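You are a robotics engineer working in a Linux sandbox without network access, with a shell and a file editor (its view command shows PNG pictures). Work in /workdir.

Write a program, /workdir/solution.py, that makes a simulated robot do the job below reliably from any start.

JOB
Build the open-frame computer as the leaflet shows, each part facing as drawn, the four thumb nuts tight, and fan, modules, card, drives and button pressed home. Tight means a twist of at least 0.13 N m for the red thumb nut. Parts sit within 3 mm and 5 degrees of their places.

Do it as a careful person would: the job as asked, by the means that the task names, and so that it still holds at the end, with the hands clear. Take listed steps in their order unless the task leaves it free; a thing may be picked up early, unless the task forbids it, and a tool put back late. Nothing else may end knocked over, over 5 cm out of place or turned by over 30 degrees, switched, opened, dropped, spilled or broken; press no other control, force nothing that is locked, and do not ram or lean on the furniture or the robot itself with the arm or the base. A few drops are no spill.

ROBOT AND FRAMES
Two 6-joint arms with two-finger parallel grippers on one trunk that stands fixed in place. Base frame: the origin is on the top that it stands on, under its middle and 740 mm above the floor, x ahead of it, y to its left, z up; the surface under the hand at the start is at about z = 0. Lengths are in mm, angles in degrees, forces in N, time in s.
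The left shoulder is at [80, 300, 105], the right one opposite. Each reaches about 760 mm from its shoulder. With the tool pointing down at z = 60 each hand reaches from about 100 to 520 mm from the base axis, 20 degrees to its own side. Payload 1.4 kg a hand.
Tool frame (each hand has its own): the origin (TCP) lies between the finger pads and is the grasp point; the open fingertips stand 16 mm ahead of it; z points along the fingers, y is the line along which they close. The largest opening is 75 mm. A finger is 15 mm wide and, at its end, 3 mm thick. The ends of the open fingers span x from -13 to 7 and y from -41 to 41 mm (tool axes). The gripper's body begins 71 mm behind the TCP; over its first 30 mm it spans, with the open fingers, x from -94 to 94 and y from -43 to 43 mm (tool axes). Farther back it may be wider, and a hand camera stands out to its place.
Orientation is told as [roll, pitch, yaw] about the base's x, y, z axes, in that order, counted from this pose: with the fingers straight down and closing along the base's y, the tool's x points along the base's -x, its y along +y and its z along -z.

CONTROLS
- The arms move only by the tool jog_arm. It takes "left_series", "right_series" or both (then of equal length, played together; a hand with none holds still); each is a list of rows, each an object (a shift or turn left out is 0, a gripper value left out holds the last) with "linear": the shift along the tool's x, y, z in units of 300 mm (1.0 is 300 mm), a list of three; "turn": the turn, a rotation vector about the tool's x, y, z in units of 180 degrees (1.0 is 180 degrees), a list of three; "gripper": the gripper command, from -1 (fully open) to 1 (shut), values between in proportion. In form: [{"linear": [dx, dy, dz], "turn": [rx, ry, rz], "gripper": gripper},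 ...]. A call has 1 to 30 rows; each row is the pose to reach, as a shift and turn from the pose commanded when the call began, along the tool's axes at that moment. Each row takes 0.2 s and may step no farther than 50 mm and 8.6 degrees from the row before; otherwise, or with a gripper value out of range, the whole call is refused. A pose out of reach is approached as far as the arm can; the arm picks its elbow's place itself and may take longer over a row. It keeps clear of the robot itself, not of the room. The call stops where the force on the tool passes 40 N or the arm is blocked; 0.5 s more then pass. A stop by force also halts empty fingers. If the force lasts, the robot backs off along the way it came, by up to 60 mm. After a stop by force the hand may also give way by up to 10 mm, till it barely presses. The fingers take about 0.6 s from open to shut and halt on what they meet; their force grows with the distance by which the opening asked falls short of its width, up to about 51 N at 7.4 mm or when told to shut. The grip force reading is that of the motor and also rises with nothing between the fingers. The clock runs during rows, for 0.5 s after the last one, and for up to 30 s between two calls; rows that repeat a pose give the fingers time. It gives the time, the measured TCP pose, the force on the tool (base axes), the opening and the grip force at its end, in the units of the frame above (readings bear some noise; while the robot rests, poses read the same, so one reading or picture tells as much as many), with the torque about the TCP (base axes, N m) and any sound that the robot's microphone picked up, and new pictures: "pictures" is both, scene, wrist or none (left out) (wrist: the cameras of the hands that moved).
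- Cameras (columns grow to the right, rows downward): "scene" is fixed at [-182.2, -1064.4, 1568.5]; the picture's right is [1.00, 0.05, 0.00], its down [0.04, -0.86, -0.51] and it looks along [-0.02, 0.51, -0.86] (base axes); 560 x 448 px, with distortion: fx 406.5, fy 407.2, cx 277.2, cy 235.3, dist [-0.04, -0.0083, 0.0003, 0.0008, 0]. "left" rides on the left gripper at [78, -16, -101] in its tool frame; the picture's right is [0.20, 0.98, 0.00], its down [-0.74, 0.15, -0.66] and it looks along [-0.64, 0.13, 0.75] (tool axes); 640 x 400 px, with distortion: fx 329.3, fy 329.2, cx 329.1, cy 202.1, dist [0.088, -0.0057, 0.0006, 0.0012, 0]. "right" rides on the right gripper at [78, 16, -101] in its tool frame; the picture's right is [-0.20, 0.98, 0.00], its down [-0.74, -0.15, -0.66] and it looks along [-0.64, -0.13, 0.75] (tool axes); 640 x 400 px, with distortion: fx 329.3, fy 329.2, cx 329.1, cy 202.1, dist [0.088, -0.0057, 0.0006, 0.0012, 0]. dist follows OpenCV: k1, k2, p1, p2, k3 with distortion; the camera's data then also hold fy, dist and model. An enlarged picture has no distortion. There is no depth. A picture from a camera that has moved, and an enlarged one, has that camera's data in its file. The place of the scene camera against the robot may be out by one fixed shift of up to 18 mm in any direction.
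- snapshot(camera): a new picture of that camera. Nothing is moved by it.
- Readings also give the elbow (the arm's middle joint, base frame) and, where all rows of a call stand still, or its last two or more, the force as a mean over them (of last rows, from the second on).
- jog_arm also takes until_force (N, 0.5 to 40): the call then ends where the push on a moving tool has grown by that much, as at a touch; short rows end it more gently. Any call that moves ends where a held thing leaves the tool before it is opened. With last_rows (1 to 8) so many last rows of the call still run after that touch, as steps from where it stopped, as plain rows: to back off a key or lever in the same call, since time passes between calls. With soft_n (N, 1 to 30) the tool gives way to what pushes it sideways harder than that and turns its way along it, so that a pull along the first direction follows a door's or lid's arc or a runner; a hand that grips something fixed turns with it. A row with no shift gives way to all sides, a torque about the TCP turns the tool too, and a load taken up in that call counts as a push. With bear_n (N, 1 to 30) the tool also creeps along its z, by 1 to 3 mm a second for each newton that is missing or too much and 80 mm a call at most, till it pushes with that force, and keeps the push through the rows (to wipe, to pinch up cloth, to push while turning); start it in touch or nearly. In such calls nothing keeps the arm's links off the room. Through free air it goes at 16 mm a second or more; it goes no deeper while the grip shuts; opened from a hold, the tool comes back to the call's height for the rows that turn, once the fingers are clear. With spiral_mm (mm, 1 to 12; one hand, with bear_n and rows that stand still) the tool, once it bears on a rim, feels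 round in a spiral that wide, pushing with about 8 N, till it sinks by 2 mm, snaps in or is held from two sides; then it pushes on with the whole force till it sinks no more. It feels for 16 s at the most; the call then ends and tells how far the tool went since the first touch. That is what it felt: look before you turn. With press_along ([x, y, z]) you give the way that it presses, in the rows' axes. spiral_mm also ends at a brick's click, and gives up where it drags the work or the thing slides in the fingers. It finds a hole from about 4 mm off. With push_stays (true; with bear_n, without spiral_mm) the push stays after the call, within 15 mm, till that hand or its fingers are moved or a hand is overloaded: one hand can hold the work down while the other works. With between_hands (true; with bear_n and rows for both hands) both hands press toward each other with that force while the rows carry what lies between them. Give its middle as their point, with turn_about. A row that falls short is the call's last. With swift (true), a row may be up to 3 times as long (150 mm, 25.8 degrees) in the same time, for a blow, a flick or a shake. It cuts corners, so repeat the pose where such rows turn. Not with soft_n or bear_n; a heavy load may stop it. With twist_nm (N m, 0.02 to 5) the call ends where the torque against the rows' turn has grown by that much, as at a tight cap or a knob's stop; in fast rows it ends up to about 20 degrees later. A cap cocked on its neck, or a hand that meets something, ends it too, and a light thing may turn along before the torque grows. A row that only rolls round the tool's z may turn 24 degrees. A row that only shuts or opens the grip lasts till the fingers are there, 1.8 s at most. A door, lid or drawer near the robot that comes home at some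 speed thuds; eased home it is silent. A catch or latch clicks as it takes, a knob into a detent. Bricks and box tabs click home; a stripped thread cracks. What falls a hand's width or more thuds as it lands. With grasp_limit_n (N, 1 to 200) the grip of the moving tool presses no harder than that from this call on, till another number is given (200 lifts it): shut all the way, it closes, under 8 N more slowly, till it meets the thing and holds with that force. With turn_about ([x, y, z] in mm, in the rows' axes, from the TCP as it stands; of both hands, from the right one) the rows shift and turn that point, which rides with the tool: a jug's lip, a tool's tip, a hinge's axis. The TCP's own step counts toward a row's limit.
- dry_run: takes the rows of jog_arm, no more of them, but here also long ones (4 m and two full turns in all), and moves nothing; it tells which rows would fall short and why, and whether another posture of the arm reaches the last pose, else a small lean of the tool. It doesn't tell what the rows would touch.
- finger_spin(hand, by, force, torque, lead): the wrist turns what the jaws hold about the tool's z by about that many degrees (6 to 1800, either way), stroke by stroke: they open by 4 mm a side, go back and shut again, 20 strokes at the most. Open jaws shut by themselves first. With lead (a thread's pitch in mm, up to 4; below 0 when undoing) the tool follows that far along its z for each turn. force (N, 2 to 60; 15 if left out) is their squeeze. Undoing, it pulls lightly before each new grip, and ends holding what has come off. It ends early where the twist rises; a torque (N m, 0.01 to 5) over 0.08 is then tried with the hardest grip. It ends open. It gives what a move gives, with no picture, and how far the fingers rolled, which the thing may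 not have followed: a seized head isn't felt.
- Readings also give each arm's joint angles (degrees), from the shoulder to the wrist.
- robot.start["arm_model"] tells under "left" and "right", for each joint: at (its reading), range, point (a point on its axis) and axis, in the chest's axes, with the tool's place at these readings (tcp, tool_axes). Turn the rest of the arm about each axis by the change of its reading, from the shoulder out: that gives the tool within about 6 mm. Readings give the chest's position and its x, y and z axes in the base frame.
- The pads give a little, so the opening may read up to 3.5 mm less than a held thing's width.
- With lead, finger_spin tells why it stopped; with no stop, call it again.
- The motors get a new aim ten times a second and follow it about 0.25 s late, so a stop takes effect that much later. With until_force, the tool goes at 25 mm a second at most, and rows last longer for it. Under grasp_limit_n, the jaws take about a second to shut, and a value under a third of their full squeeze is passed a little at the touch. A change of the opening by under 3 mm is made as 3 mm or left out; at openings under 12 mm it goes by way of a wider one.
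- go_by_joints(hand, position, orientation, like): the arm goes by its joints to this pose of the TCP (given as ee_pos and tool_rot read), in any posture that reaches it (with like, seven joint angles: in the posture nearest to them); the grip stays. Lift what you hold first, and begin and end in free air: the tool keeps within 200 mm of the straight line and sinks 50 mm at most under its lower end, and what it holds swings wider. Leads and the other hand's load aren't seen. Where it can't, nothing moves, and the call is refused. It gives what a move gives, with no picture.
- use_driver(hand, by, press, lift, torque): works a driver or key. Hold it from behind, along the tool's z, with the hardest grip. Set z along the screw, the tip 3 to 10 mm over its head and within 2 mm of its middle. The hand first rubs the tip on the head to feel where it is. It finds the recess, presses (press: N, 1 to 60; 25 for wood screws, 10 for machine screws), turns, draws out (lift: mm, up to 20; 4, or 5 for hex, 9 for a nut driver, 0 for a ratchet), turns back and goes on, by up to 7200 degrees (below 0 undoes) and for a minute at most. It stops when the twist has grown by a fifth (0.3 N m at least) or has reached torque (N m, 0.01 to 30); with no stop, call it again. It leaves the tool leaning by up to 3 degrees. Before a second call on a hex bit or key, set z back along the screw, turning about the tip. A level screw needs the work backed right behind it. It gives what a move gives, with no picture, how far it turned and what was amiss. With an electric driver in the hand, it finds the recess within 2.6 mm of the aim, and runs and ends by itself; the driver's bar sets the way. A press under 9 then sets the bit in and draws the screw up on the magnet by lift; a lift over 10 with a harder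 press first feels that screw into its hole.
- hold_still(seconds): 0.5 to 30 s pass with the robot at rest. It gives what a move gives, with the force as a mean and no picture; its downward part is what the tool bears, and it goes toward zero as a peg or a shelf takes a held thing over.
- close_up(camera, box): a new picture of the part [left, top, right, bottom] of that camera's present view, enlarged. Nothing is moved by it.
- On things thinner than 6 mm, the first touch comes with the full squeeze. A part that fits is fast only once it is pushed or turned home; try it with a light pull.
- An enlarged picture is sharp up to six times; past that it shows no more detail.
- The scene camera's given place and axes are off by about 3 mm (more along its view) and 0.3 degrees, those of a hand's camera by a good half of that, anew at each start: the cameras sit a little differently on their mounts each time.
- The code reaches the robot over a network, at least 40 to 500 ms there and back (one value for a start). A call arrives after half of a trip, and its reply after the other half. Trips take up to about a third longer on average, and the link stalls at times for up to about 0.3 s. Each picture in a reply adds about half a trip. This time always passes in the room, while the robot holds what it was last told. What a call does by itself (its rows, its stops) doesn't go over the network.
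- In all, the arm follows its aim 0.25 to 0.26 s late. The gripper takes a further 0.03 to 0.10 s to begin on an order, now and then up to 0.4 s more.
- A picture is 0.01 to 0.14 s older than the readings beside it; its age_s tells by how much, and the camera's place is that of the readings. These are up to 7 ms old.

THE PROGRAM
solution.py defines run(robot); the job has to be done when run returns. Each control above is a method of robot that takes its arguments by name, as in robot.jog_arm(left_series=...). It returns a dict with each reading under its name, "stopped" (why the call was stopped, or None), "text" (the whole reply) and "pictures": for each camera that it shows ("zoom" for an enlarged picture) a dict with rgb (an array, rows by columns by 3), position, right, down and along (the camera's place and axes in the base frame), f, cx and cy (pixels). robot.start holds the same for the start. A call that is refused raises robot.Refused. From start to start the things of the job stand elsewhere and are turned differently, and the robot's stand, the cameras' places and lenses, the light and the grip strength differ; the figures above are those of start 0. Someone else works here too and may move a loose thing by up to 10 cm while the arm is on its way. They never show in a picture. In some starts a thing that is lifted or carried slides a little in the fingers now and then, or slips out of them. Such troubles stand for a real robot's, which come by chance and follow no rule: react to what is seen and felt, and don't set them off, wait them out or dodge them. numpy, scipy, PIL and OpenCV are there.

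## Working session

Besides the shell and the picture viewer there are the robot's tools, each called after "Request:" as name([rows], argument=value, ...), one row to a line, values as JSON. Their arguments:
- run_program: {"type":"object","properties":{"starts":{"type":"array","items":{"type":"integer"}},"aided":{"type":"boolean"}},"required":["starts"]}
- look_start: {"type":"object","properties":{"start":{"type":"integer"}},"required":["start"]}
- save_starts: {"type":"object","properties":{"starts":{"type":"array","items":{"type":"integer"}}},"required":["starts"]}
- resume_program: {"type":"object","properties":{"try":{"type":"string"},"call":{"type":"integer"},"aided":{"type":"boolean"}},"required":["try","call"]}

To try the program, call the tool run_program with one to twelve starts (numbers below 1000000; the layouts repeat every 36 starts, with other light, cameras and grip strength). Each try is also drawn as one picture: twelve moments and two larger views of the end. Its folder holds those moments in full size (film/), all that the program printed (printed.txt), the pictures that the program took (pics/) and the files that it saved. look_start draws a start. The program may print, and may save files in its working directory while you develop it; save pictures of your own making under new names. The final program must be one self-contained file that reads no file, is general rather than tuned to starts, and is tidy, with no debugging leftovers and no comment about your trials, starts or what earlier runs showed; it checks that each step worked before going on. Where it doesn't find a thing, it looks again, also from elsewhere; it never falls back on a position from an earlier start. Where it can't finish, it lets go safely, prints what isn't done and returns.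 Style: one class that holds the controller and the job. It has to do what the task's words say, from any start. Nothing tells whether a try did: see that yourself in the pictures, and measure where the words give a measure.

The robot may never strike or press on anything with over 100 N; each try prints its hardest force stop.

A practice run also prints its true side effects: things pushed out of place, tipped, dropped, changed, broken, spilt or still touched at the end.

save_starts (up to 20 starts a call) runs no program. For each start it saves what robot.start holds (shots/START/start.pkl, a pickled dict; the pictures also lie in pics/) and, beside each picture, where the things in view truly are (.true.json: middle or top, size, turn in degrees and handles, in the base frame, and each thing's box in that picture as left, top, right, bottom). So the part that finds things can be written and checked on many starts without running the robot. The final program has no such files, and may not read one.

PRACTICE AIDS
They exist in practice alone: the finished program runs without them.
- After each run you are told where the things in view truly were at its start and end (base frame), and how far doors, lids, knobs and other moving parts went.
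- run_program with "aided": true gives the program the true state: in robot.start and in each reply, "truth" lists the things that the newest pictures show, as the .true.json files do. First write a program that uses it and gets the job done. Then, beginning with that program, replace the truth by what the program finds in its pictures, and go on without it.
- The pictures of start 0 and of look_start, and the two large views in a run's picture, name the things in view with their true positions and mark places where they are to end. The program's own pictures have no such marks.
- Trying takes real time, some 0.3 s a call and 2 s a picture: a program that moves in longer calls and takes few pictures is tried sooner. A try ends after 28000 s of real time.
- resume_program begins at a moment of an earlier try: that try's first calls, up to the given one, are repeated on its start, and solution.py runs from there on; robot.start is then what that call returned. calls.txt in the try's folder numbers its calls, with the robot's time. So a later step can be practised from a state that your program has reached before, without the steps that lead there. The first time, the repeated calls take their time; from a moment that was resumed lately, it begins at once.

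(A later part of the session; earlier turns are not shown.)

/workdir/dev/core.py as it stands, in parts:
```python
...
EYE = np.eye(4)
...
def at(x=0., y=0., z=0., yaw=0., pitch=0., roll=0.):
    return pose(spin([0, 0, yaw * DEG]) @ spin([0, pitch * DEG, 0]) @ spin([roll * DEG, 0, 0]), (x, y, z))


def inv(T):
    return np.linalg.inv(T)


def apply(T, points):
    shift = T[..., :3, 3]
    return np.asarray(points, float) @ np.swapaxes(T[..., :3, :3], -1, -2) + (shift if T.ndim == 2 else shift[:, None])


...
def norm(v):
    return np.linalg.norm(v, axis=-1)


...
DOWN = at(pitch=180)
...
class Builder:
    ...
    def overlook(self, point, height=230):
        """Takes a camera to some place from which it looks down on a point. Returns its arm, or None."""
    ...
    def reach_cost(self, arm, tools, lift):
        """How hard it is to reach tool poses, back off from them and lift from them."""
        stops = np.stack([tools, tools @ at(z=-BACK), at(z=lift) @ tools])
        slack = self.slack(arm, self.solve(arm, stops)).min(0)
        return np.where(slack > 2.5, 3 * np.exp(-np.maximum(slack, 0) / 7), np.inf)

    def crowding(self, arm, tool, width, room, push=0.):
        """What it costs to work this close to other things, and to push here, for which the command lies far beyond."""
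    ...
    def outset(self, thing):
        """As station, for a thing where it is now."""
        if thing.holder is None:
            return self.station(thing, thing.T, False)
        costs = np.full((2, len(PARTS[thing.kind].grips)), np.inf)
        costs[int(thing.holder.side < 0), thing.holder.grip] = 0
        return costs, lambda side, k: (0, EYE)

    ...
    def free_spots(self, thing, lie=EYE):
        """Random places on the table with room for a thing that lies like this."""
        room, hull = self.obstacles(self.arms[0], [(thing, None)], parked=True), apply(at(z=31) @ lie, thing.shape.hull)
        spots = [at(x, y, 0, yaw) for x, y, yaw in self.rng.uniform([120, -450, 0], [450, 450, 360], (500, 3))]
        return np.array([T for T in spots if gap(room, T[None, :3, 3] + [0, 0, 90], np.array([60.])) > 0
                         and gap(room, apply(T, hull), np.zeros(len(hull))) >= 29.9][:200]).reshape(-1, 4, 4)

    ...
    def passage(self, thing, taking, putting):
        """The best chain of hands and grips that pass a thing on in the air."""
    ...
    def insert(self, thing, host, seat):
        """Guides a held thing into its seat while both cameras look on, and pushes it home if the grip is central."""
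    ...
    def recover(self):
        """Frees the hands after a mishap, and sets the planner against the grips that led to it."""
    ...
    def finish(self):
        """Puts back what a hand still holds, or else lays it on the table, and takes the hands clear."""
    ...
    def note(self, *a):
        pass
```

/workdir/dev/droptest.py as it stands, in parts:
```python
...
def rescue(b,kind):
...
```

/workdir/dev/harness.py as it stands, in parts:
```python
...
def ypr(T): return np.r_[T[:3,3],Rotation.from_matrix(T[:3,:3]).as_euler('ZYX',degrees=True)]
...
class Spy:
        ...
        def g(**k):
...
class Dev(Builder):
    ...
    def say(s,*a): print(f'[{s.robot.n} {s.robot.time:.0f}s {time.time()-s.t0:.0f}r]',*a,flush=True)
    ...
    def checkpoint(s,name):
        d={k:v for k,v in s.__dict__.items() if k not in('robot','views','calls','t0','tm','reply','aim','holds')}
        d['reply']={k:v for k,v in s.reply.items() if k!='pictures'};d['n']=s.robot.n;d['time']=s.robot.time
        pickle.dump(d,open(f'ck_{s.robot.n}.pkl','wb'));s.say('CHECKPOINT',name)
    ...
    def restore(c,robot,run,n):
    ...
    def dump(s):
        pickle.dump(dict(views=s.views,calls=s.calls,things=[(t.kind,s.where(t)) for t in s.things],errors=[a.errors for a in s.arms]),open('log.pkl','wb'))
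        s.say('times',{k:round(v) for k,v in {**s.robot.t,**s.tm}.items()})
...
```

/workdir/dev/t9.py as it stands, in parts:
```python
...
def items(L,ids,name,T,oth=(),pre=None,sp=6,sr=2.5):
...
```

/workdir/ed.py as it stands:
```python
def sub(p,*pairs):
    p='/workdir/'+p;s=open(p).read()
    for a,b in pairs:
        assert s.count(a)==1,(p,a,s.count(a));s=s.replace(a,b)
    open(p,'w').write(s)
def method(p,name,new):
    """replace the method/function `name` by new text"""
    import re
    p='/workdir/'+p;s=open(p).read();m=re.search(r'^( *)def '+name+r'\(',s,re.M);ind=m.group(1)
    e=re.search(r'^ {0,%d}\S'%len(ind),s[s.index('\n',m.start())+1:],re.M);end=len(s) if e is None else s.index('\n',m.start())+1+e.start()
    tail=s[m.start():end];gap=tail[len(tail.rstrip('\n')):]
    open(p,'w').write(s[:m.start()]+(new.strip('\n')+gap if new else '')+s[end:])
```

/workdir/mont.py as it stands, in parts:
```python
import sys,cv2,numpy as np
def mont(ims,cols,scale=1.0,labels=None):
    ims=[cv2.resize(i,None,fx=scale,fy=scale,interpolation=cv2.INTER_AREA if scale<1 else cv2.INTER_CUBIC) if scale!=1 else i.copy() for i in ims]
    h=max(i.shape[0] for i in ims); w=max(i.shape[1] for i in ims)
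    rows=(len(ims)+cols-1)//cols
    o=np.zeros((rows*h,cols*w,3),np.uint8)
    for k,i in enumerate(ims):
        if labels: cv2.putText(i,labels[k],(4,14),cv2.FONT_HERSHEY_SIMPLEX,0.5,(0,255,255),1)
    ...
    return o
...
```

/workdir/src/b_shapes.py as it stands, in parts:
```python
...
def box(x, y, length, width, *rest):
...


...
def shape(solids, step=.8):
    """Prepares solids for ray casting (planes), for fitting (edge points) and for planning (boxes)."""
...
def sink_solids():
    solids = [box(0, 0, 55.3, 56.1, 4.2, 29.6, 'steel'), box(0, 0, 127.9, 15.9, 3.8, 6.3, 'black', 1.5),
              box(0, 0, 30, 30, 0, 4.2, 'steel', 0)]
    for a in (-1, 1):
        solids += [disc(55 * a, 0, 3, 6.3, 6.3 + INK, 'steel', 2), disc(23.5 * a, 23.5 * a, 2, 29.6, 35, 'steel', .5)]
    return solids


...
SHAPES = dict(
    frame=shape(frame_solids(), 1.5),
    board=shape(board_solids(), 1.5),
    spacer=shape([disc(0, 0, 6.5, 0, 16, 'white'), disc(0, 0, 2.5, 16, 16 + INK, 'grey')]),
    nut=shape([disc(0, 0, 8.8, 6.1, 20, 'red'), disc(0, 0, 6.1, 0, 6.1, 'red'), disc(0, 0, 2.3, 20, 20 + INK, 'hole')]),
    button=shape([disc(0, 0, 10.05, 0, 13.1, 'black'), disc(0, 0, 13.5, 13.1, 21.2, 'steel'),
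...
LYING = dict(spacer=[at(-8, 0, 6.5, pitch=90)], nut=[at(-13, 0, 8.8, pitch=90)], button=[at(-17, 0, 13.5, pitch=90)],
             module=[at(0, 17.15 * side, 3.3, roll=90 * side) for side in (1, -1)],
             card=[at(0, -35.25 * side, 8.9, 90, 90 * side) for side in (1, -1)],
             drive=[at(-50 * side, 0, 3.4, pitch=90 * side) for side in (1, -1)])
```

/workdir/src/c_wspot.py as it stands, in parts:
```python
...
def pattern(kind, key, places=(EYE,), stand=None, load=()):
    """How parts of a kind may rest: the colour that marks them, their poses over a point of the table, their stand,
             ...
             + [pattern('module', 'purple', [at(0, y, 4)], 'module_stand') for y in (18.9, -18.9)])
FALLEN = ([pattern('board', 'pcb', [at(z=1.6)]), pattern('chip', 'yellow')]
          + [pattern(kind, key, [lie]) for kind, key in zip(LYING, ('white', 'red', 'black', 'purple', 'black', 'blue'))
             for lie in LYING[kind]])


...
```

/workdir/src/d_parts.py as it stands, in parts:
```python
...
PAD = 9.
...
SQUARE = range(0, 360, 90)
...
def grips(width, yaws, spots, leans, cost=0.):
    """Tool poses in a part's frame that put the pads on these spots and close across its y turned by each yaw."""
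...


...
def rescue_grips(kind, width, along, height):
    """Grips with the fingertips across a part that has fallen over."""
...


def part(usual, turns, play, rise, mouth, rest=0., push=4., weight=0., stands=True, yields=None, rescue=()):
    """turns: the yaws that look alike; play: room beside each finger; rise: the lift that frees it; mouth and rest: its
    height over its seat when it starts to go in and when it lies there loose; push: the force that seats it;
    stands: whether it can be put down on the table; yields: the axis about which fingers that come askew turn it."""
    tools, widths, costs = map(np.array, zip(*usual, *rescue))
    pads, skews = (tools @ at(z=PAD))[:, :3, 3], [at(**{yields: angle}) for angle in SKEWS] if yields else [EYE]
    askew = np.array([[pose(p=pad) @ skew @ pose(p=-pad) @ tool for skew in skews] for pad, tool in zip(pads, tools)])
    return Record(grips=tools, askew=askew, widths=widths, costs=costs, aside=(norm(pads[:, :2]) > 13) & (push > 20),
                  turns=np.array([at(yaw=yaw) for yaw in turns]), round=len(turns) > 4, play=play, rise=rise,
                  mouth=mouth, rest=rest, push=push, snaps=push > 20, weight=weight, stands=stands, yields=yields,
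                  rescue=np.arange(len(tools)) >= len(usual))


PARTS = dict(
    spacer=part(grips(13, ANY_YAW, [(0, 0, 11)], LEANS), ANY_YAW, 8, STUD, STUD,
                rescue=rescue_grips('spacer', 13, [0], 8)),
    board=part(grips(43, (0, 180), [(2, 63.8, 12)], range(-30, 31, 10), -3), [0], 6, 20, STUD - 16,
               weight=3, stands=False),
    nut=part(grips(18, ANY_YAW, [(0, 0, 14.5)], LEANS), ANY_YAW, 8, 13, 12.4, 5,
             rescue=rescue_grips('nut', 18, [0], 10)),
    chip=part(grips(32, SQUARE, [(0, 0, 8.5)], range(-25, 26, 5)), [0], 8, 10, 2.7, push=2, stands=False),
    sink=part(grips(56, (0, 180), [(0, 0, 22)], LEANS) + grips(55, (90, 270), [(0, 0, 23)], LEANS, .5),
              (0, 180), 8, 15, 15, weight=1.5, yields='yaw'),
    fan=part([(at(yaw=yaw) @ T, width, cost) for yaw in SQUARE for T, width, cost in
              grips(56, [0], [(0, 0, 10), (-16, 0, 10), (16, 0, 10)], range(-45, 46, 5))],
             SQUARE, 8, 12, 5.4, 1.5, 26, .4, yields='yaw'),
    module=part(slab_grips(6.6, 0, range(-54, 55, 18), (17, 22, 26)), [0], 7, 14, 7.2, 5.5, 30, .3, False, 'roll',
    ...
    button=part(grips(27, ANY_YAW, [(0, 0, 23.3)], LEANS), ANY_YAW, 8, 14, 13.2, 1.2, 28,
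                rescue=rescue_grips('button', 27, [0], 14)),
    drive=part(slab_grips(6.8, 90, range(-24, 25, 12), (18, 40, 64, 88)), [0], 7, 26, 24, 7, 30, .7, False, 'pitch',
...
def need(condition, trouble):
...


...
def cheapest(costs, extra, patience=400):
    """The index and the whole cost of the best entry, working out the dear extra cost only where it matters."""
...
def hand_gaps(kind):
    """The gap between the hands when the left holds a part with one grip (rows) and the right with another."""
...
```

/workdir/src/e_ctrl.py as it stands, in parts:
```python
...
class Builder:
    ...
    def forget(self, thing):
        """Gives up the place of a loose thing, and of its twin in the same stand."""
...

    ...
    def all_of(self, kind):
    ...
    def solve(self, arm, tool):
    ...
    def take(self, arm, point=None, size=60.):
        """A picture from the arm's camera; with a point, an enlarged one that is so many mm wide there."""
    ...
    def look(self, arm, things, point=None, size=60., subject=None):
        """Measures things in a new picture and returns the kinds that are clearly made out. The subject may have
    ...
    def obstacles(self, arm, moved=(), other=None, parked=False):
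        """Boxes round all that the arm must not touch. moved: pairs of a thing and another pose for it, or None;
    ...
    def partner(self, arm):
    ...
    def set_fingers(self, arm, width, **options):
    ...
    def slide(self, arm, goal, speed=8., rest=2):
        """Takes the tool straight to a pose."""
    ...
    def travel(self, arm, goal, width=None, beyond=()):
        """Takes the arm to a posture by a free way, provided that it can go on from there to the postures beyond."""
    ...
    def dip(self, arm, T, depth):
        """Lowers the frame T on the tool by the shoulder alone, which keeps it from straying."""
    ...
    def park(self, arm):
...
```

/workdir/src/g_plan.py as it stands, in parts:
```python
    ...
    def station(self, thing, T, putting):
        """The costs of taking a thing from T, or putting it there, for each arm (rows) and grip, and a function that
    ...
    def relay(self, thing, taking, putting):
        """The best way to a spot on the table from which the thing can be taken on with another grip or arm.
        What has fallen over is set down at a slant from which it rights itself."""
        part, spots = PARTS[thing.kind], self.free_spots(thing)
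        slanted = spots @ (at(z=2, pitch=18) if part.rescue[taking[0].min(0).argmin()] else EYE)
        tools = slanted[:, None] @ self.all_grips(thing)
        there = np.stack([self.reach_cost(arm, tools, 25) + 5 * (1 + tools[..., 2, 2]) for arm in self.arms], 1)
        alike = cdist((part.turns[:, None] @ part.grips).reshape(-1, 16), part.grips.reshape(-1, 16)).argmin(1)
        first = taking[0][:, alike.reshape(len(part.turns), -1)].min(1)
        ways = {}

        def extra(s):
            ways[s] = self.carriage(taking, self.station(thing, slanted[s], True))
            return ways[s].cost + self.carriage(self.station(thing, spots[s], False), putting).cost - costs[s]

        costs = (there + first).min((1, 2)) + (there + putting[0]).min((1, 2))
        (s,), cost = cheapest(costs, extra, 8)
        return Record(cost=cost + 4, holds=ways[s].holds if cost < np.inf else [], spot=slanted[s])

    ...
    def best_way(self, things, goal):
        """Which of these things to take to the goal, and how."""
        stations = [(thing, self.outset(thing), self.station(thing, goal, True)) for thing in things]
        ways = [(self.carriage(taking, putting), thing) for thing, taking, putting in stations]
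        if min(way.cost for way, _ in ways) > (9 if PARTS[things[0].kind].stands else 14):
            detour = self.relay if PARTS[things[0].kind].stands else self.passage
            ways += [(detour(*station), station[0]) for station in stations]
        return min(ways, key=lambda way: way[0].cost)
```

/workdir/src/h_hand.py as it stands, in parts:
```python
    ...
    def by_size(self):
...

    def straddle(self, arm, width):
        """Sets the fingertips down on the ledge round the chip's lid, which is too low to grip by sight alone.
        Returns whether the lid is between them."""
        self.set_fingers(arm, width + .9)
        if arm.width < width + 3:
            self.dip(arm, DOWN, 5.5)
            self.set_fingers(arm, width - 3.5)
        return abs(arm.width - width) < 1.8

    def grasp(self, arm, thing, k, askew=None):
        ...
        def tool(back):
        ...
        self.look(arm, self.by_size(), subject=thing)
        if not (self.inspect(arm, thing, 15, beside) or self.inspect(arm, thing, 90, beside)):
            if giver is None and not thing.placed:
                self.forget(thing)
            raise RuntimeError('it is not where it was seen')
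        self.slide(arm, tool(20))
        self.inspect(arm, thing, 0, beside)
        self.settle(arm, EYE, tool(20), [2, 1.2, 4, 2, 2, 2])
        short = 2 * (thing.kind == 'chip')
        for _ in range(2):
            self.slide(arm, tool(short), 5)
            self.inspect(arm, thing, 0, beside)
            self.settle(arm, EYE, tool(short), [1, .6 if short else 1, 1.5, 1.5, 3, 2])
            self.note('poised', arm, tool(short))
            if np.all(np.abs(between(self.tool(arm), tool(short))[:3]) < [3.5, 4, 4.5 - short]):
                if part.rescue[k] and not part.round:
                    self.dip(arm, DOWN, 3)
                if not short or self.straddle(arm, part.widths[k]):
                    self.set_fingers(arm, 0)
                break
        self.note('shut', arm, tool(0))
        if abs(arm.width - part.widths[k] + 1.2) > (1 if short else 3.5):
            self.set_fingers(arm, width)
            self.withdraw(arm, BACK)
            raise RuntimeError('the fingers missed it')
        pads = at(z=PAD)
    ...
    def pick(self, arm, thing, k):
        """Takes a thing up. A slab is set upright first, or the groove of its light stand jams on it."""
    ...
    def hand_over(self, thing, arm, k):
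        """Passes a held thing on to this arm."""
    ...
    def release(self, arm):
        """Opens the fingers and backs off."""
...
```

```bash
cd /workdir && cat src/e_ctrl.py | tail -c +29501; cat dev/droptest.py; cat dev/seektest.py; cat dev/stub.py; cat dev/harness.py
```

```text
               hidden = np.clip(3 - gap(room, line, .08 * norm(line - point)), 0, 8)
                doubt = np.sqrt(np.diag(inv(known + self.insight(arm, tools[k], thing))) / np.diag(allowed))
                options.append((costs[k] + aslant[k] / 3 + hidden / 2 + 2 * norm(doubt), k))
        return any(self.travel(arm, q[k]) for _, k in sorted(options)[:2])

    def parking(self, arm):
        return np.array([45. * arm.side, -14, 0, 80, 0, 0])

    def park(self, arm):
        if not arm.parked:
            if not self.travel(arm, self.parking(arm)) and self.tool(arm)[2, 3] > 170:
                self.go_to(arm, self.parking(arm))
            arm.parked = norm(self.joints(arm) - self.parking(arm)) < 20
        if arm.held is None and arm.width > 3:
            self.set_fingers(arm, 0)

import sys;sys.path.insert(0,'/workdir/dev')
from harness import *
def goal_of(b,kind):
    F=b.all_of('frame')[0].T;B=F@at(BOARD_X,0,17.6);H=dict(frame=F,board=B,sink=B@at(*SOCKET,7.7))
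    return next(H[h]@seat for k,h,seat in STEPS if k==kind)
def truth(b,kind): return [(t['centre'],t['yaw'],t.get('tilt')) for t in b.robot.truth or [] if t['name'] in NAMES and NAMES[t['name']][0]==kind]
def drop(b,kind,rng,where=None,tilt=25):
    goal=goal_of(b,kind);way,thing=b.best_way([t for t in b.all_of(kind) if not getattr(t,'tested',0)],goal);arm,k=way.holds[0];b.current=thing;b.holds=way.holds
    b.pick(arm,thing,k);R=pose(b.where(thing)[:3,:3])
    spots=b.free_spots(thing) if where is None else [b.all_of('frame')[0].T@at(*rng.uniform([-110,-50],[20,50])) for _ in range(100)]
    for S in spots:
        T=at(S[0,3],S[1,3],S[2,3]+rng.uniform(55,110),rng.uniform(-40,40),*rng.uniform(-tilt,tilt,2))@R@inv(thing.T);q=b.solve(arm,T)
        if b.slack(arm,q)>8 and S[0,3]>200 and b.clearance(arm,q,arm.width,b.obstacles(arm),b.load(arm))[0]>15 and b.travel(arm,q): break
    else: b.say('no drop place')
    b.say('DROP',kind,ypr(b.where(thing)).round())
    try: b.set_fingers(arm,OPEN);b.set_fingers(arm,0)
    except RuntimeError as e: b.say(e)
    if arm.held is not None:
        try: b.lose(arm)
        except RuntimeError: pass
def rescue(b,kind):
    known=b.all_of(kind);goal=goal_of(b,kind);b.holds=[]
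    for attempt in range(4):
        try:
            b.recover();b.search([kind]);new=[t for t in b.all_of(kind) if not any(t is o for o in known)]
            b.say('SEARCHED',kind,[ypr(b.where(t)).round(1) for t in new],'TRUE',truth(b,kind))
            if not new: b.say('RESULT',kind,'not found');return
            held=[t for t in new if t.holder is not None]
            thing=b.bring(held or [min(new,key=lambda t:norm(t.T[:2,3]-b.last_seen[:2,3]))],goal);thing.tested=1
            b.say('RESULT',kind,'OK',attempt,thing.holder.name,thing.holder.width);b.inspect(thing.holder,thing);b.say('TRUE',truth(b,kind),ypr(b.where(thing)).round())
            b.lay_down(thing.holder) if not PARTS[kind].stands else b.put_down(thing,b.free_spots(thing)[np.argmin(b.reach_cost(thing.holder,b.free_spots(thing)@inv(thing.T),25))]) if 0 else b.lay_down(thing.holder)
            return
        except RuntimeError as e: b.say('  trouble',kind,e)
    b.say('RESULT',kind,'FAILED')
    for arm in b.arms:
        if arm.held is not None:
            try: b.lay_down(arm)
            except RuntimeError as e: b.say(e);arm.held.T=b.where(arm.held);arm.held.holder=None;arm.held=None;b.set_fingers(arm,OPEN)
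def main(b,plan,seed):
    rng=np.random.default_rng(seed)
    try:
        if not b.things: b.begin();b.checkpoint('survey')
        for kind,where,tilt in plan:
            try: drop(b,kind,rng,where,tilt)
            except RuntimeError as e: b.say('could not drop',kind,e);b.recover();continue
            b.checkpoint('dropped '+kind);rescue(b,kind);b.checkpoint('rescued '+kind)
        b.finish()
    except Exception:
        import traceback;traceback.print_exc(file=sys.stdout)
    finally: b.dump()
import sys;sys.path.insert(0,'/workdir/dev')
from off import *
def setup(run,n):
    s=offline(run,n);D=pickle.load(open(glob.glob(f'/workdir/runs/{run}*')[0]+'/log.pkl','rb'));s.note=lambda *a:None
    for t in s.things: t.shape=SHAPES[t.kind]
    return s,D,glob.glob(f'/workdir/runs/{run}*')[0]
def view_of(s,D,dr,i):
    r=dict(D['views'][i],dir=dr);v=load_view(r);arm=s.arms[r['arm']=='right'];arm.read=r['read'];arm.cmd=r['cmd'];v.arm=arm
    v.grippers=[gripper_shape(r['width'] if a is arm else r['other'][0]) for a in s.arms];return v,r
def attempt(s,v,kind,patterns=None,show=4):
    import copy
    keep=(list(s.things),s.cov.copy(),[a.errors.copy() for a in s.arms],[t.T.copy() for t in s.things]);t0=time.time()
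    log=[];ex=s.examine
    def examine(view,one,place,turn=EYE):
        f=Dev.examine(s,view,one,place,turn);log.append((round(float(f.merit),2),round(float(one.agreement),2),'R' if one.raised else '-',ypr(one.T@place).round().astype(int).tolist()));return f
    s.examine=examine;s.confirm=lambda t:True
    s.seek(v,kind,patterns or DELIVERED+LEFT_OVER);new=[t for t in s.things if not any(t is o for o in keep[0])]
    out=[ypr(t.T).round(1) for t in new]
    s.things,s.cov=keep[0],keep[1]
    for a,e in zip(s.arms,keep[2]): a.errors=e
    for t,T in zip(s.things,keep[3]): t.T=T
    del s.examine
    return out,sorted(log[:len(log)-len(new)],key=lambda e:(-e[0],-e[1]))[:show],time.time()-t0
import sys; sys.path.insert(0,'/workdir/dev')
from harness import *
def run(robot): Dev(robot).job()
import sys,time,pickle,os
os.environ['OPENBLAS_NUM_THREADS']='1'
sys.path.insert(0,'/workdir/dev')
import core
from core import *
np.set_printoptions(precision=2,suppress=True,linewidth=220)
NAMES={'open frame':('frame',PLATE_Z-23),'green motherboard':('board',21.6-36),'white spacer':('spacer',-8),'red thumb nut':('nut',-10),'start button':('button',-12),'cpu chip':('chip',-2),
 'heat sink':('sink',-18),'heat sink fan':('fan',-8),'ram module':('module',-17),'graphics card':('card',-38),'solid-state drive':('drive',-50),'chip stand':('chip_stand',-7),
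 'module stand':('module_stand',-5),'card stand':('card_stand',-8),'drive stand':('drive_stand',-11),'motherboard rest':('board_stand',-10),'computer leaflet':('leaflet',-133)}
def tpose(t):
    k,dz=NAMES[t['name']];c=t['centre'];return k,at(c[0],c[1],c[2]+dz,t['yaw'])@at(y=2.9*(k=='card'))
def ypr(T): return np.r_[T[:3,3],Rotation.from_matrix(T[:3,:3]).as_euler('ZYX',degrees=True)]
def dd(s): return np.r_[s[:3],s[3:]/DEG]
core.ypr=ypr;core.dd=dd
def overlay(view,items,others,s=1.):
    o=(255*(view.rgb[...,::-1]/255.)**.75).astype(np.uint8);o=cv2.resize(o,None,fx=s,fy=s,interpolation=cv2.INTER_CUBIC) if s!=1 else o.copy()
    for m,M in items:
        e=visible_edges(view,m,M,[x for x in others if not np.allclose(x[1],M,atol=4) or x[0] is not m],900)
        if not len(e.u): continue
        off,q=edge_candidates(view,e,3,.8,3);good=(q*(np.abs(off)<1.3)).max(1)>.3
        for u,g in zip(e.u,good): cv2.circle(o,tuple(np.round(((u+.5)*s-.5)*8).astype(int)),6,(0,255,255) if g else (255,0,255),-1,cv2.LINE_AA,3)
    return o
class Spy:
    def __init__(s,r): sys.stdout=open('log.txt','w',1);s.r=r;s.start=r.start;s.Refused=r.Refused;s.truth=r.start.get('truth');s.n=0;s.t={};s.time=0
    def __getattr__(s,name):
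        f=getattr(s.r,name)
        def g(**k):
            t=time.time();o=f(**k);s.n+=1;s.t[name]=s.t.get(name,0)+time.time()-t;s.time=o.get('time',s.time)
            if o.get('pictures'): s.truth=o.get('truth')
            if o.get('stopped'): print('  STOP',s.n,name,o['stopped'])
            for kk in o:
                if kk not in s.start and 'every row' not in kk and not kk.startswith('stop') and not o.get('pictures') and 'mean force' not in kk and 'joints allow' not in kk: print('  KEY',s.n,kk,o[kk])
            for l in o.get('text','').split('\n'):
                if l and not l.startswith(('time','left_','right_','chest','stop','heard','every row is')) and 'joints allow a turn' not in l and not o.get('pictures'): print('  #',s.n,l[:400])
            return o
        return g
class Dev(Builder):
    cheat=False;verbose=0;leeway=8.;hints=[]
    def __init__(s,robot):
        s.views=[];s.calls=[];s.t0=time.time();s.tm={};super().__init__(Spy(robot))
    def say(s,*a): print(f'[{s.robot.n} {s.robot.time:.0f}s {time.time()-s.t0:.0f}r]',*a,flush=True)
    def call(s,control,**k):
        o=super().call(control,**k)
        s.calls.append(dict(n=s.robot.n,control=control,stopped=o.get('stopped'),opts={a:b for a,b in k.items() if 'series' not in a},arms=[dict(cmd=a.cmd,read=a.read,synced=a.synced,F=o[a.name+'_force'],M=o[a.name+'_ft_torque'],w=a.width,held=a.held and a.held.kind,moved=a.name+'_series' in k) for a in s.arms]))
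        return o
    def note(s,what,arm,thing=None):
        if what=='spotted':
            k,a,f,W=thing;r=s.views[arm.no];r.setdefault('spots',[]).append((k,float(a),0 if f is None else float(f.score),W[:2,3].round()))
            if f is not None and f.good and f.count>=15 and f.score*a>=CONVINCING: r['fits'].append((k,f.M,float(f.score),True,None))
            return
        if what in('poised','shut'): s.say('   ',what,dd(between(thing,s.tool(arm))).round(1),'w',arm.width,f'v{len(s.views)-1}');return
        if what=='hangs': s.say('    stand',np.round(thing,2),ypr(s.where(arm.held)).round(1),'HANGS'*int(thing[1]>max(thing[0]-.1,.5)));return
        if what=='way':
            s.say('WAY',thing.kind,ypr(s.where(thing))[[0,1,3]].round(),round(float(arm.cost),1),[(a.name,int(k),ypr(PARTS[thing.kind].grips[k]@at(z=PAD)@DOWN).round().astype(int).tolist()) for a,k in getattr(arm,'holds',[])],'' if getattr(arm,'spot',None) is None else ypr(arm.spot)[[0,1,3]].round());return
        t,goal=s.aim;s.say(' ',what,t.kind,dd(between(goal(0),s.where(t))),'F',s.reply[arm.name+'_force'],'w',arm.width,f'v{len(s.views)-1}')
    def settle(s,arm,T,goal,allowed,*a,**k):
        n=s.robot.n;e0=dd(between(goal,s.tool(arm)@T));r=super().settle(arm,T,goal,allowed,*a,**k)
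        if s.verbose and s.robot.n>n: s.say('   settle',r,s.robot.n-n,e0,'->',dd(between(goal,s.tool(arm)@T)))
        return r
    def set_fingers(s,arm,width,**k):
        super().set_fingers(arm,width,**k)
        if 27<width<34 and s.current is not None and s.current.kind=='chip': s.say('    fingers',width,'->',arm.width,'F',s.reply[arm.name+'_force'],'z',(s.tool(arm)@at(z=16))[2,3].round(1))
    def checkpoint(s,name):
        d={k:v for k,v in s.__dict__.items() if k not in('robot','views','calls','t0','tm','reply','aim','holds')}
        d['reply']={k:v for k,v in s.reply.items() if k!='pictures'};d['n']=s.robot.n;d['time']=s.robot.time
        pickle.dump(d,open(f'ck_{s.robot.n}.pkl','wb'));s.say('CHECKPOINT',name)
    @classmethod
    def restore(c,robot,run,n):
        import glob
        s=c.__new__(c);d=pickle.load(open(glob.glob(f'/workdir/runs/{run}*')[0]+f'/ck_{n}.pkl','rb'));s.robot=Spy(robot);s.robot.n=d.pop('n');s.robot.time=d.pop('time')
        s.__dict__.update(d);s.views=[];s.calls=[];s.t0=time.time();s.tm={}
        for t in s.things: t.shape=SHAPES[t.kind];t.placed|=t.kind=='frame'
        s.__dict__.pop('verbose',0);s.snapped=False;s.holds=[];s.__dict__.setdefault('last_seen',None);s.__dict__.setdefault('paper',np.zeros(CHART.shape[:2]))
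        for t in s.things: t.__dict__.setdefault('shunned',0.);t.__dict__.setdefault('stand',None);t.__dict__.setdefault('merit',1.);t.__dict__.setdefault('origin',t.T)
        if run<'033':
            for t in s.all_of('card'): t.T=t.T@at(y=2.9)
        for a in s.arms: a.__dict__.setdefault('woods',[]);a.drift=slice(a.states.stop-6,a.states.stop)
        return s
    def take(s,arm,point=None,size=60.):
        v=super().take(arm,point,size);v.no=len(s.views);v.truth=s.robot.truth
        os.makedirs('v',exist_ok=True);name=os.path.abspath(f'v/{v.no}.'+('png' if point is None and not getattr(s,'done',0) else 'jpg'));cv2.imwrite(name,v.rgb,[] if name[-3:]=='png' else [cv2.IMWRITE_JPEG_QUALITY,93,cv2.IMWRITE_JPEG_SAMPLING_FACTOR,cv2.IMWRITE_JPEG_SAMPLING_FACTOR_444])
        s.views.append(dict(file=name,f=v.f,centre=v.centre,valid=cv2.imencode('.png',v.valid.astype(np.uint8))[1],arm=arm.name,width=arm.width,mount=arm.mount,read=arm.read,cmd=arm.cmd,up=v.up,call=s.robot.n,truth=v.truth,fits=[],
            camera=s.tool(arm)@arm.mount,other=(s.partner(arm).width,s.tool(s.partner(arm))),things=[(t.kind,s.where(t)) for t in s.things]))
        return v
    def measure(s,view,thing,*a,**k):
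        t=time.time();prior=inv(s.tool(view.arm)@view.arm.mount)@s.where(thing);f=super().measure(view,thing,*a,**k);s.tm['fit']=s.tm.get('fit',0)+time.time()-t
        r=s.views[view.no];r['camera']=s.tool(view.arm)@view.arm.mount;r['things']=[(t.kind,s.where(t)) for t in s.things]
        if f is not None:
            r['fits'].append((thing.kind,f.M,float(f.score),bool(f.good),prior))
            if s.verbose>1 or (s.verbose and not f.good): print(f'    v{view.no} {thing.kind} score {f.score:.2f} n {f.count:.0f} step',dd(f.step),'' if f.good else 'BAD')
        return f
    def route(s,*a,**k):
        t=time.time();p=super().route(*a,**k);s.tm['route']=s.tm.get('route',0)+time.time()-t
        if p is None: s.say('NO ROUTE',a[0].name,s.joints(a[0]),a[1])
        return p
    def discover(s,view,*a,**k):
        if not s.cheat: return super().discover(view,*a,**k)
        for t in view.truth or []:
            if t['name'] not in NAMES: continue
            k,T=tpose(t)
            if not any(o.kind==k and norm(s.where(o)[:2,3]-T[:2,3])<15 for o in s.things) and (k in s.missing() or 'stand' in k):
                if s.last_seen is not None: s.say('REFOUND',t,'last',ypr(s.last_seen))
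                s.add_thing(k,T,spread([1,1,3 if k=='frame' else .3],[3,.3,1] if k=='module' else [.15,2 if k=='card' else .15,1]) if k!='leaflet' else spread(10,3))
        for t in sorted(s.things,key=lambda t:-t.shape.radius):
            if t.kind!='leaflet': s.measure(view,t)
    def install(s,kind,host,seat):
        r=super().install(kind,host,seat);t=s.current;H=s.all_of(host)[0].T@seat
        s.say('DONE' if r is None else 'GAVE UP',kind,'est',dd(s.offset(t,s.all_of(host)[0],seat)) if t is not None else '','true',[ypr(inv(H)@T)[:4] for T in s.truth_of(kind) if norm(T[:2,3]-H[:2,3])<15],s.snapped)
        s.done=getattr(s,'done',0)+(r is None);s.checkpoint(kind);return r
    def job(s,last=99):
        try:
            if not s.things: s.begin();s.checkpoint('survey')
            for st in STEPS[getattr(s,'done',0):last]:
                if s.install(*st) is not None: break
            s.finish()
        except Exception:
            import traceback;traceback.print_exc(file=sys.stdout)
        finally: s.dump()
    def truth_of(s,kind): return [tpose(t)[1] for t in s.robot.truth or [] if t['name'] in NAMES and NAMES[t['name']][0]==kind]
    def dump(s):
        pickle.dump(dict(views=s.views,calls=s.calls,things=[(t.kind,s.where(t)) for t in s.things],errors=[a.errors for a in s.arms]),open('log.pkl','wb'))
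        s.say('times',{k:round(v) for k,v in {**s.robot.t,**s.tm}.items()})
def load_view(r):
    rgb=cv2.imdecode(r['jpg'],1) if 'jpg' in r else cv2.imread(r['dir']+'/v/'+os.path.basename(r['file']) if 'dir' in r else r['file']);v=Record(rgb=rgb,f=r['f'],centre=r['centre'],valid=(np.unpackbits(r['valid'])[:rgb.size//3].reshape(rgb.shape[:2]) if 'jpg' in r else cv2.imdecode(r['valid'],0))>0,blurred={},up=r['up'])
    v.gripper=gripper_shape(r['width']);v.scene=[(v.gripper,inv(r['mount']))]+([(gripper_shape(r['other'][0]),inv(r['camera'])@r['other'][1])] if 'other' in r else [])+[(SHAPES[k],inv(r['camera'])@T) for k,T in r['things']];return v
```

```bash
cd /workdir && cat ed.py mk.sh && cat see.py && ls runs | tail -20 && ls runs/052_start126* | head -40 && grep -n "CHECKPOINT" runs/052_start126*/log.txt | head -30; cp -r src dev/src_053
```

```text
def sub(p,*pairs):
    p='/workdir/'+p;s=open(p).read()
    for a,b in pairs:
        assert s.count(a)==1,(p,a,s.count(a));s=s.replace(a,b)
    open(p,'w').write(s)
def method(p,name,new):
    """replace the method/function `name` by new text"""
    import re
    p='/workdir/'+p;s=open(p).read();m=re.search(r'^( *)def '+name+r'\(',s,re.M);ind=m.group(1)
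    e=re.search(r'^ {0,%d}\S'%len(ind),s[s.index('\n',m.start())+1:],re.M);end=len(s) if e is None else s.index('\n',m.start())+1+e.start()
    tail=s[m.start():end];gap=tail[len(tail.rstrip('\n')):]
    open(p,'w').write(s[:m.start()]+(new.strip('\n')+gap if new else '')+s[end:])
#!/bin/bash
cd /workdir/src; cat [a-z]_*.py > /workdir/dev/core.py
# see.py RUN cols scale ids...  (ids: n, a-b; 'c' prefix picks by call range; plain=1 env hides overlay)
import sys,glob;sys.path.insert(0,'/workdir/dev')
from harness import *
from mont import mont
D=pickle.load(open(glob.glob('/workdir/runs/'+sys.argv[1]+'*')[0]+'/log.pkl','rb'));ids=[];V=D['views']
for a in sys.argv[4:]:
    if a[0]=='c': lo,hi=map(int,a[1:].split('-'));ids+=[i for i,r in enumerate(V) if lo<=r['call']<=hi]
    elif a[0]=='-': ids+=list(range(len(V)))[int(a):]
    else: ids+=list(range(int(a.split('-')[0]),int(a.split('-')[-1])+1))
ims=[];lab=[]
for i in ids:
    r=V[i];v=load_view(r);items=[(SHAPES[f[0]],f[1]) for f in r['fits']] if not os.environ.get('all') else v.scene[1:]
    ims.append(np.ascontiguousarray(overlay(v,[] if os.environ.get('plain') else items,v.scene)[::-1,::-1]));lab.append(f"{i} c{r['call']} {r['arm'][0]} "+' '.join(f"{f[0][:4]}{f[2]:.2f}{'' if f[3] else '!'}" for f in r['fits'][:5]))
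cv2.imwrite('/tmp/m.png',mont(ims,int(sys.argv[2]),float(sys.argv[3]),lab))
051_start86
052_start125
052_start126
052_start127
052_start130
052_start131
052_start86
053_start111
053_start112
053_start113
053_start119
053_start123
053_start141
054_start114
054_start121
054_start124
054_start128
054_start138
054_start140
rep
calls.txt
ck_1116.pkl
ck_1164.pkl
ck_1219.pkl
ck_1277.pkl
ck_1329.pkl
ck_1385.pkl
ck_1467.pkl
ck_148.pkl
ck_1531.pkl
ck_203.pkl
ck_258.pkl
ck_306.pkl
ck_353.pkl
ck_413.pkl
ck_559.pkl
ck_703.pkl
ck_749.pkl
ck_825.pkl
ck_975.pkl
film
film.png
log.pkl
log.txt
pics
printed.txt
solution.py
v
3:[148 189s 502r] CHECKPOINT survey
12:[203 290s 581r] CHECKPOINT spacer
21:[258 372s 658r] CHECKPOINT spacer
30:[306 441s 706r] CHECKPOINT spacer
39:[353 512s 756r] CHECKPOINT spacer
48:[413 592s 820r] CHECKPOINT board
63:[559 862s 1012r] CHECKPOINT nut
78:[703 1120s 1179r] CHECKPOINT nut
89:[749 1182s 1223r] CHECKPOINT chip
100:[825 1295s 1315r] CHECKPOINT sink
115:[975 1553s 1481r] CHECKPOINT nut
130:[1116 1807s 1638r] CHECKPOINT nut
140:[1164 1881s 1689r] CHECKPOINT fan
151:[1219 1961s 1770r] CHECKPOINT module
162:[1277 2043s 1857r] CHECKPOINT module
173:[1329 2126s 1935r] CHECKPOINT card
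185:[1385 2208s 1999r] CHECKPOINT button
199:[1467 2333s 2105r] CHECKPOINT drive
212:[1531 2438s 2196r] CHECKPOINT drive
```

```bash
cd /workdir && cat rng.py && python rng.py 054_start124 2 1 892-892 937-937 965-965 986-986
```

```text
"""rng.py RUN cols scale lo-hi ... : montage of a run's pictures by call number"""
import sys,glob,cv2,numpy as np
d=glob.glob('/workdir/runs/'+sys.argv[1]+'*')[0];c=int(sys.argv[2]);s=float(sys.argv[3]);R=[list(map(int,a.split('-'))) for a in sys.argv[4:]]
F=sorted((int(f.split('/')[-1].split('_')[0]),f) for f in glob.glob(d+'/pics/*.png'));ims=[]
for n,f in F:
    if any(r[0]<=n<=r[-1] for r in R):
        i=cv2.resize(cv2.imread(f)[::-1,::-1],(int(640*s),int(400*s)),interpolation=cv2.INTER_AREA);i=(255*(i/255)**.75).astype(np.uint8);cv2.putText(i,str(n),(3,16),0,.55,(0,255,255),2);ims.append(i)
ims+=[ims[0]*0]*(-len(ims)%c);cv2.imwrite('/tmp/m.png',np.vstack([np.hstack(ims[i:i+c]) for i in range(0,len(ims),c)]))
```

View /tmp/m.png

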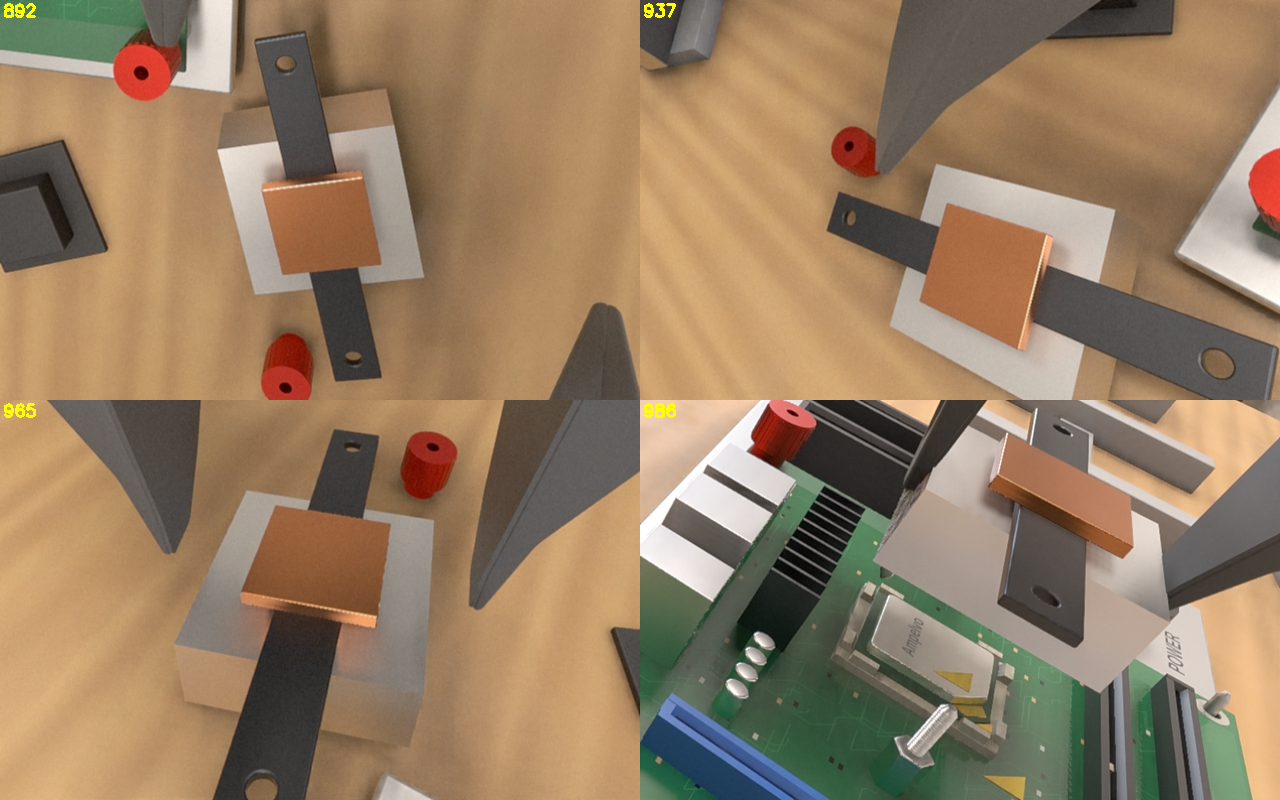

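```bash
cd /workdir && cat > /tmp/e1.py <<'EOF'
from ed import *
sub('src/b_shapes.py',
("box(0, 0, 30, 30, 0, 4.2, 'steel', 0)]","box(0, 0, 32, 32, 0, 4, 'orange')]"),
("""             drive=[at(-50 * side, 0, 3.4, pitch=90 * side) for side in (1, -1)])
""","""             drive=[at(-50 * side, 0, 3.4, pitch=90 * side) for side in (1, -1)],
             sink=[at(0, 18, 28, roll=90)], fan=[at(0, 7.5, 28, roll=90)])
UPTURNED = dict(nut=at(z=20, roll=180), button=at(z=23.2, roll=180), chip=at(z=4.3, roll=180), fan=at(z=15, roll=180),
                sink=at(z=35, yaw=45, roll=172) @ at(yaw=-45))
"""))
sub('src/c_wspot.py',
("""          + [pattern(kind, key, [lie]) for kind, key in zip(LYING, ('white', 'red', 'black', 'purple', 'black', 'blue'))
             for lie in LYING[kind]])
""","""          + [pattern(kind, KEYS.get(kind, 'black'), [lie]) for kind in LYING for lie in LYING[kind]]
          + [pattern(kind, KEYS.get(kind, 'black'), [lie]) for kind, lie in UPTURNED.items()])
"""),
("FALLEN = (","KEYS = dict(spacer='white', nut='red', module='purple', drive='blue', chip='pcb')\nFALLEN = ("))
sub('src/d_parts.py',
("""def part(usual,""",'''def upturned_grips(kind, width, yaws, height):
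    """Grips on a part that lies upside down."""
    lie = at(z=UPTURNED[kind][2, 3], roll=180)
    return [(inv(lie) @ T, width, 0) for T, _, _ in grips(width, yaws, [(0, 0, height)], range(-40, 41, 10))]


def part(usual,'''),
("rescue=rescue_grips('nut', 18, [0], 10)),","rescue=rescue_grips('nut', 18, [0], 10) + upturned_grips('nut', 18, range(0, 360, 45), 15)),"),
("[0], 8, 10, 2.7, push=2, stands=False),","[0], 8, 10, 2.7, push=2, stands=False,\n              rescue=upturned_grips('chip', 37.7, SQUARE, 7.5)),"),
("(0, 180), 8, 15, 15, weight=1.5, yields='yaw'),","(0, 180), 8, 15, 15, weight=1.5, yields='yaw',\n              rescue=rescue_grips('sink', 55, [0], 40) + upturned_grips('sink', 56, (0, 180), 22)),"),
("SQUARE, 8, 12, 5.4, 1.5, 26, .4, yields='yaw'),","SQUARE, 8, 12, 5.4, 1.5, 26, .4, yields='yaw',\n             rescue=rescue_grips('fan', 15, [0], 48) + upturned_grips('fan', 56, SQUARE, 10)),"),
("rescue=rescue_grips('button', 27, [0], 14)),","rescue=rescue_grips('button', 27, [0], 14) + upturned_grips('button', 20, range(0, 360, 45), 20)),"))
sub('src/g_plan.py',
("slanted = spots @ (at(z=2, pitch=18) if part.rescue[taking[0].min(0).argmin()] else EYE)","slanted = spots @ (at(z=2, pitch=18) if part.round and part.rescue[taking[0].min(0).argmin()] else EYE)"),
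("""        if min(way.cost for way, _ in ways) > (9 if PARTS[things[0].kind].stands else 14):
            detour = self.relay if PARTS[things[0].kind].stands else self.passage
            ways += [(detour(*station), station[0]) for station in stations]
""","""        detours = [(self.relay, 9), (self.passage, 50)] if PARTS[things[0].kind].stands else [(self.passage, 14)]
        for detour, bearable in detours:
            if min(way.cost for way, _ in ways) > bearable:
                ways += [(detour(*station), station[0]) for station in stations]
"""))
EOF
python /tmp/e1.py; ./mk.sh; cat > /tmp/t1.py <<'EOF'
import sys;sys.path.insert(0,'/workdir/dev')
from harness import *
for k in ('nut','button','chip','fan','sink'):
    p=PARTS[k];t=time.time();g=hand_gaps(k);r=p.rescue;z=p.grips[:,2,2]
    up=r&(z>.7)
    print(k,len(r),r.sum(),up.sum(),round(time.time()-t,1),'gap upturned-usual',g[up][:,~r].max().round(1),(g[up][:,~r]>2).mean().round(2),'lying-usual',g[r&~up][:,~r].max().round(1) if (r&~up).any() else None, 'lowest',apply(UPTURNED[k],SHAPES[k].hull)[:,2].min().round(1))
    for i in np.flatnonzero(r)[[0,12,-5]]: print('   ',ypr(p.grips[i]@at(z=PAD)).round(),p.widths[i], p.grips[i][:3,1].round(1))
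EOF
python /tmp/t1.py
```

```text
nut 434 122 80 7.2 gap upturned-usual 7.9 0.26 lying-usual 5.5 lowest 0.0
    [-4.  0. 13.  0. 30.  0.] 18 [0. 1. 0.]
    [-1.  0. 13.  0. 90.  0.] 18 [0. 1. 0.]
    [   0.   -0.    5. -135.    0.    0.] 18 [ 0.7 -0.7 -0. ]
button 434 122 80 7.5 gap upturned-usual 17.3 0.92 lying-usual 11.7 lowest 0.0
    [-3.  0. 17.  0. 30.  0.] 27 [0. 1. 0.]
    [-0.  0. 17.  0. 90.  0.] 27 [0. 1. 0.]
    [   0.   -0.    3. -135.    0.    0.] 20 [ 0.7 -0.7 -0. ]
chip 80 36 36 0.2 gap upturned-usual 16.9 0.5 lying-usual None lowest -0.0
    [  0.   0.  -5. 180. -40.  -0.] 37.7 [ 0. -1. -0.]
    [  0.   0.  -3.  90. -10.   0.] 37.7 [-1. -0. -0.]
    [  0.   0.  -3. -90.   0.   0.] 37.7 [1. 0. 0.]
fan 314 86 36 3.1 gap upturned-usual 29.1 0.68 lying-usual 36.7 lowest -0.0
    [   0.   23.    8. -120.    0.  -90.] 15 [ 0.  0. -1.]
    [   0.   20.    8. -180.    0.  -90.] 15 [ 0.  0. -1.]
    [  0.  -0.   5. -90.   0.   0.] 56 [1. 0. 0.]
sink 120 68 18 0.4 gap upturned-usual 30.4 0.48 lying-usual 28.3 lowest 0.2
    [   0.   15.   18. -120.    0.  -90.] 55 [ 0.  0. -1.]
    [   0.   12.   18. -180.    0.  -90.] 55 [ 0.  0. -1.]
    [ 0. -0. 13.  0.  0.  0.] 56 [-0.  1.  0.]<sys>:0: UserWarning: Gimbal lock detected. Setting third angle to zero since it is not possible to uniquely determine all angles.
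```

```bash
cd /workdir && cat > /tmp/e2.py <<'EOF'
from ed import *
sub('src/b_shapes.py',("sink=[at(0, 18, 28, roll=90)], fan=[at(0, 7.5, 28, roll=90)])","sink=[at(-18, 0, 28, 90, roll=90)], fan=[at(-7.5, 0, 28, 90, roll=90)])"))
sub('src/d_parts.py',("rescue_grips('fan', 15, [0], 48)","rescue_grips('fan', 56, [0], 44)"),("range(0, 360, 45), 15))","range(0, 360, 45), 16))"))
method('src/h_hand.py','straddle','''
    def straddle(self, arm, width, in_air):
        """Sets the fingertips down on the ledge round the chip's lid, which is too low to grip by sight alone.
        Returns whether the lid is between them."""
        self.set_fingers(arm, width + .9)
        if arm.width < width + 3:
            if in_air:
                self.slide(arm, self.tool(arm) @ at(z=4.5), 2)
            else:
                self.dip(arm, DOWN, 5.5)
            self.set_fingers(arm, width - 3.5)
        return abs(arm.width - width) < 1.8
''')
sub('src/h_hand.py',("short = 2 * (thing.kind == 'chip')","short = 2 * (thing.kind == 'chip' and not part.rescue[k])"),
("if part.rescue[k] and not part.round:","if part.rescue[k] and not part.round and giver is None:"),
("self.straddle(arm, part.widths[k]):","self.straddle(arm, part.widths[k], giver is not None):"))
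EOF
python /tmp/e2.py; ./mk.sh; cat >> dev/droptest.py <<'EOF'
def upturn(b,kind,lie=None):
    lie=UPTURNED[kind] if lie is None else lie
    thing=[t for t in b.all_of(kind) if not t.placed and not getattr(t,'tested',0)][0];b.current=thing
    spots=b.free_spots(thing);spots=spots[np.argsort(norm(np.c_[spots[:,0,3]-300,np.abs(spots[:,1,3])-200]))]
    for attempt in range(3):
        try:
            way=b.passage(thing,b.outset(thing),b.station(thing,spots[attempt]@lie,False));b.note('way',way,thing);b.holds=way.holds
            if thing.holder is None: b.pick(way.holds[0][0],thing,way.holds[0][1])
            for arm,k in way.holds[1:]: b.hand_over(thing,arm,k)
            break
        except RuntimeError as e: b.say('  trouble',e);b.recover()
    arm=thing.holder;b.park(b.partner(arm))
    tools=spots@lie@inv(thing.T);costs=b.reach_cost(arm,tools,40)+np.arange(len(tools))/30;room=b.obstacles(arm)
    (k,),cost=cheapest(costs,lambda k:b.crowding(arm,at(z=2)@tools[k],arm.width+8,room))
    need(cost<np.inf and b.travel(arm,b.solve(arm,at(z=40)@tools[k])),'no place');b.slide(arm,at(z=1)@tools[k],5);b.release(arm)
    b.say('UPTURNED',kind,ypr(thing.T).round(),f'v{len(b.views)}');b.take(arm,thing.T[:3,3],2*thing.shape.radius+40)
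    for _ in range(2):
        a=b.overlook(thing.T[:3,3],170)
        if a is not None: b.look(a,[t for t in b.by_size() if t is not thing]);b.take(a,thing.T[:3,3],2*thing.shape.radius+40)
    b.forget(thing)
def flips(b,kinds,also=True):
    try:
        for kind,lie in kinds:
            try: upturn(b,kind,lie)
            except RuntimeError as e: b.say('could not upturn',kind,e);b.recover();continue
            b.checkpoint('upturned '+kind)
            if also: rescue(b,kind);b.checkpoint('rescued '+kind)
        b.finish()
    except Exception:
        import traceback;traceback.print_exc(file=sys.stdout)
    finally: b.dump()
EOF
cat > solution.py <<'EOF'
import sys; sys.path.insert(0,'/workdir/dev')
from droptest import *
def run(robot):
    b=Dev.restore(robot,'052_start126',148);flips(b,[(k,None) for k in ('fan','sink','button','nut','chip')],False)
EOF
```

```text
(no output)
```

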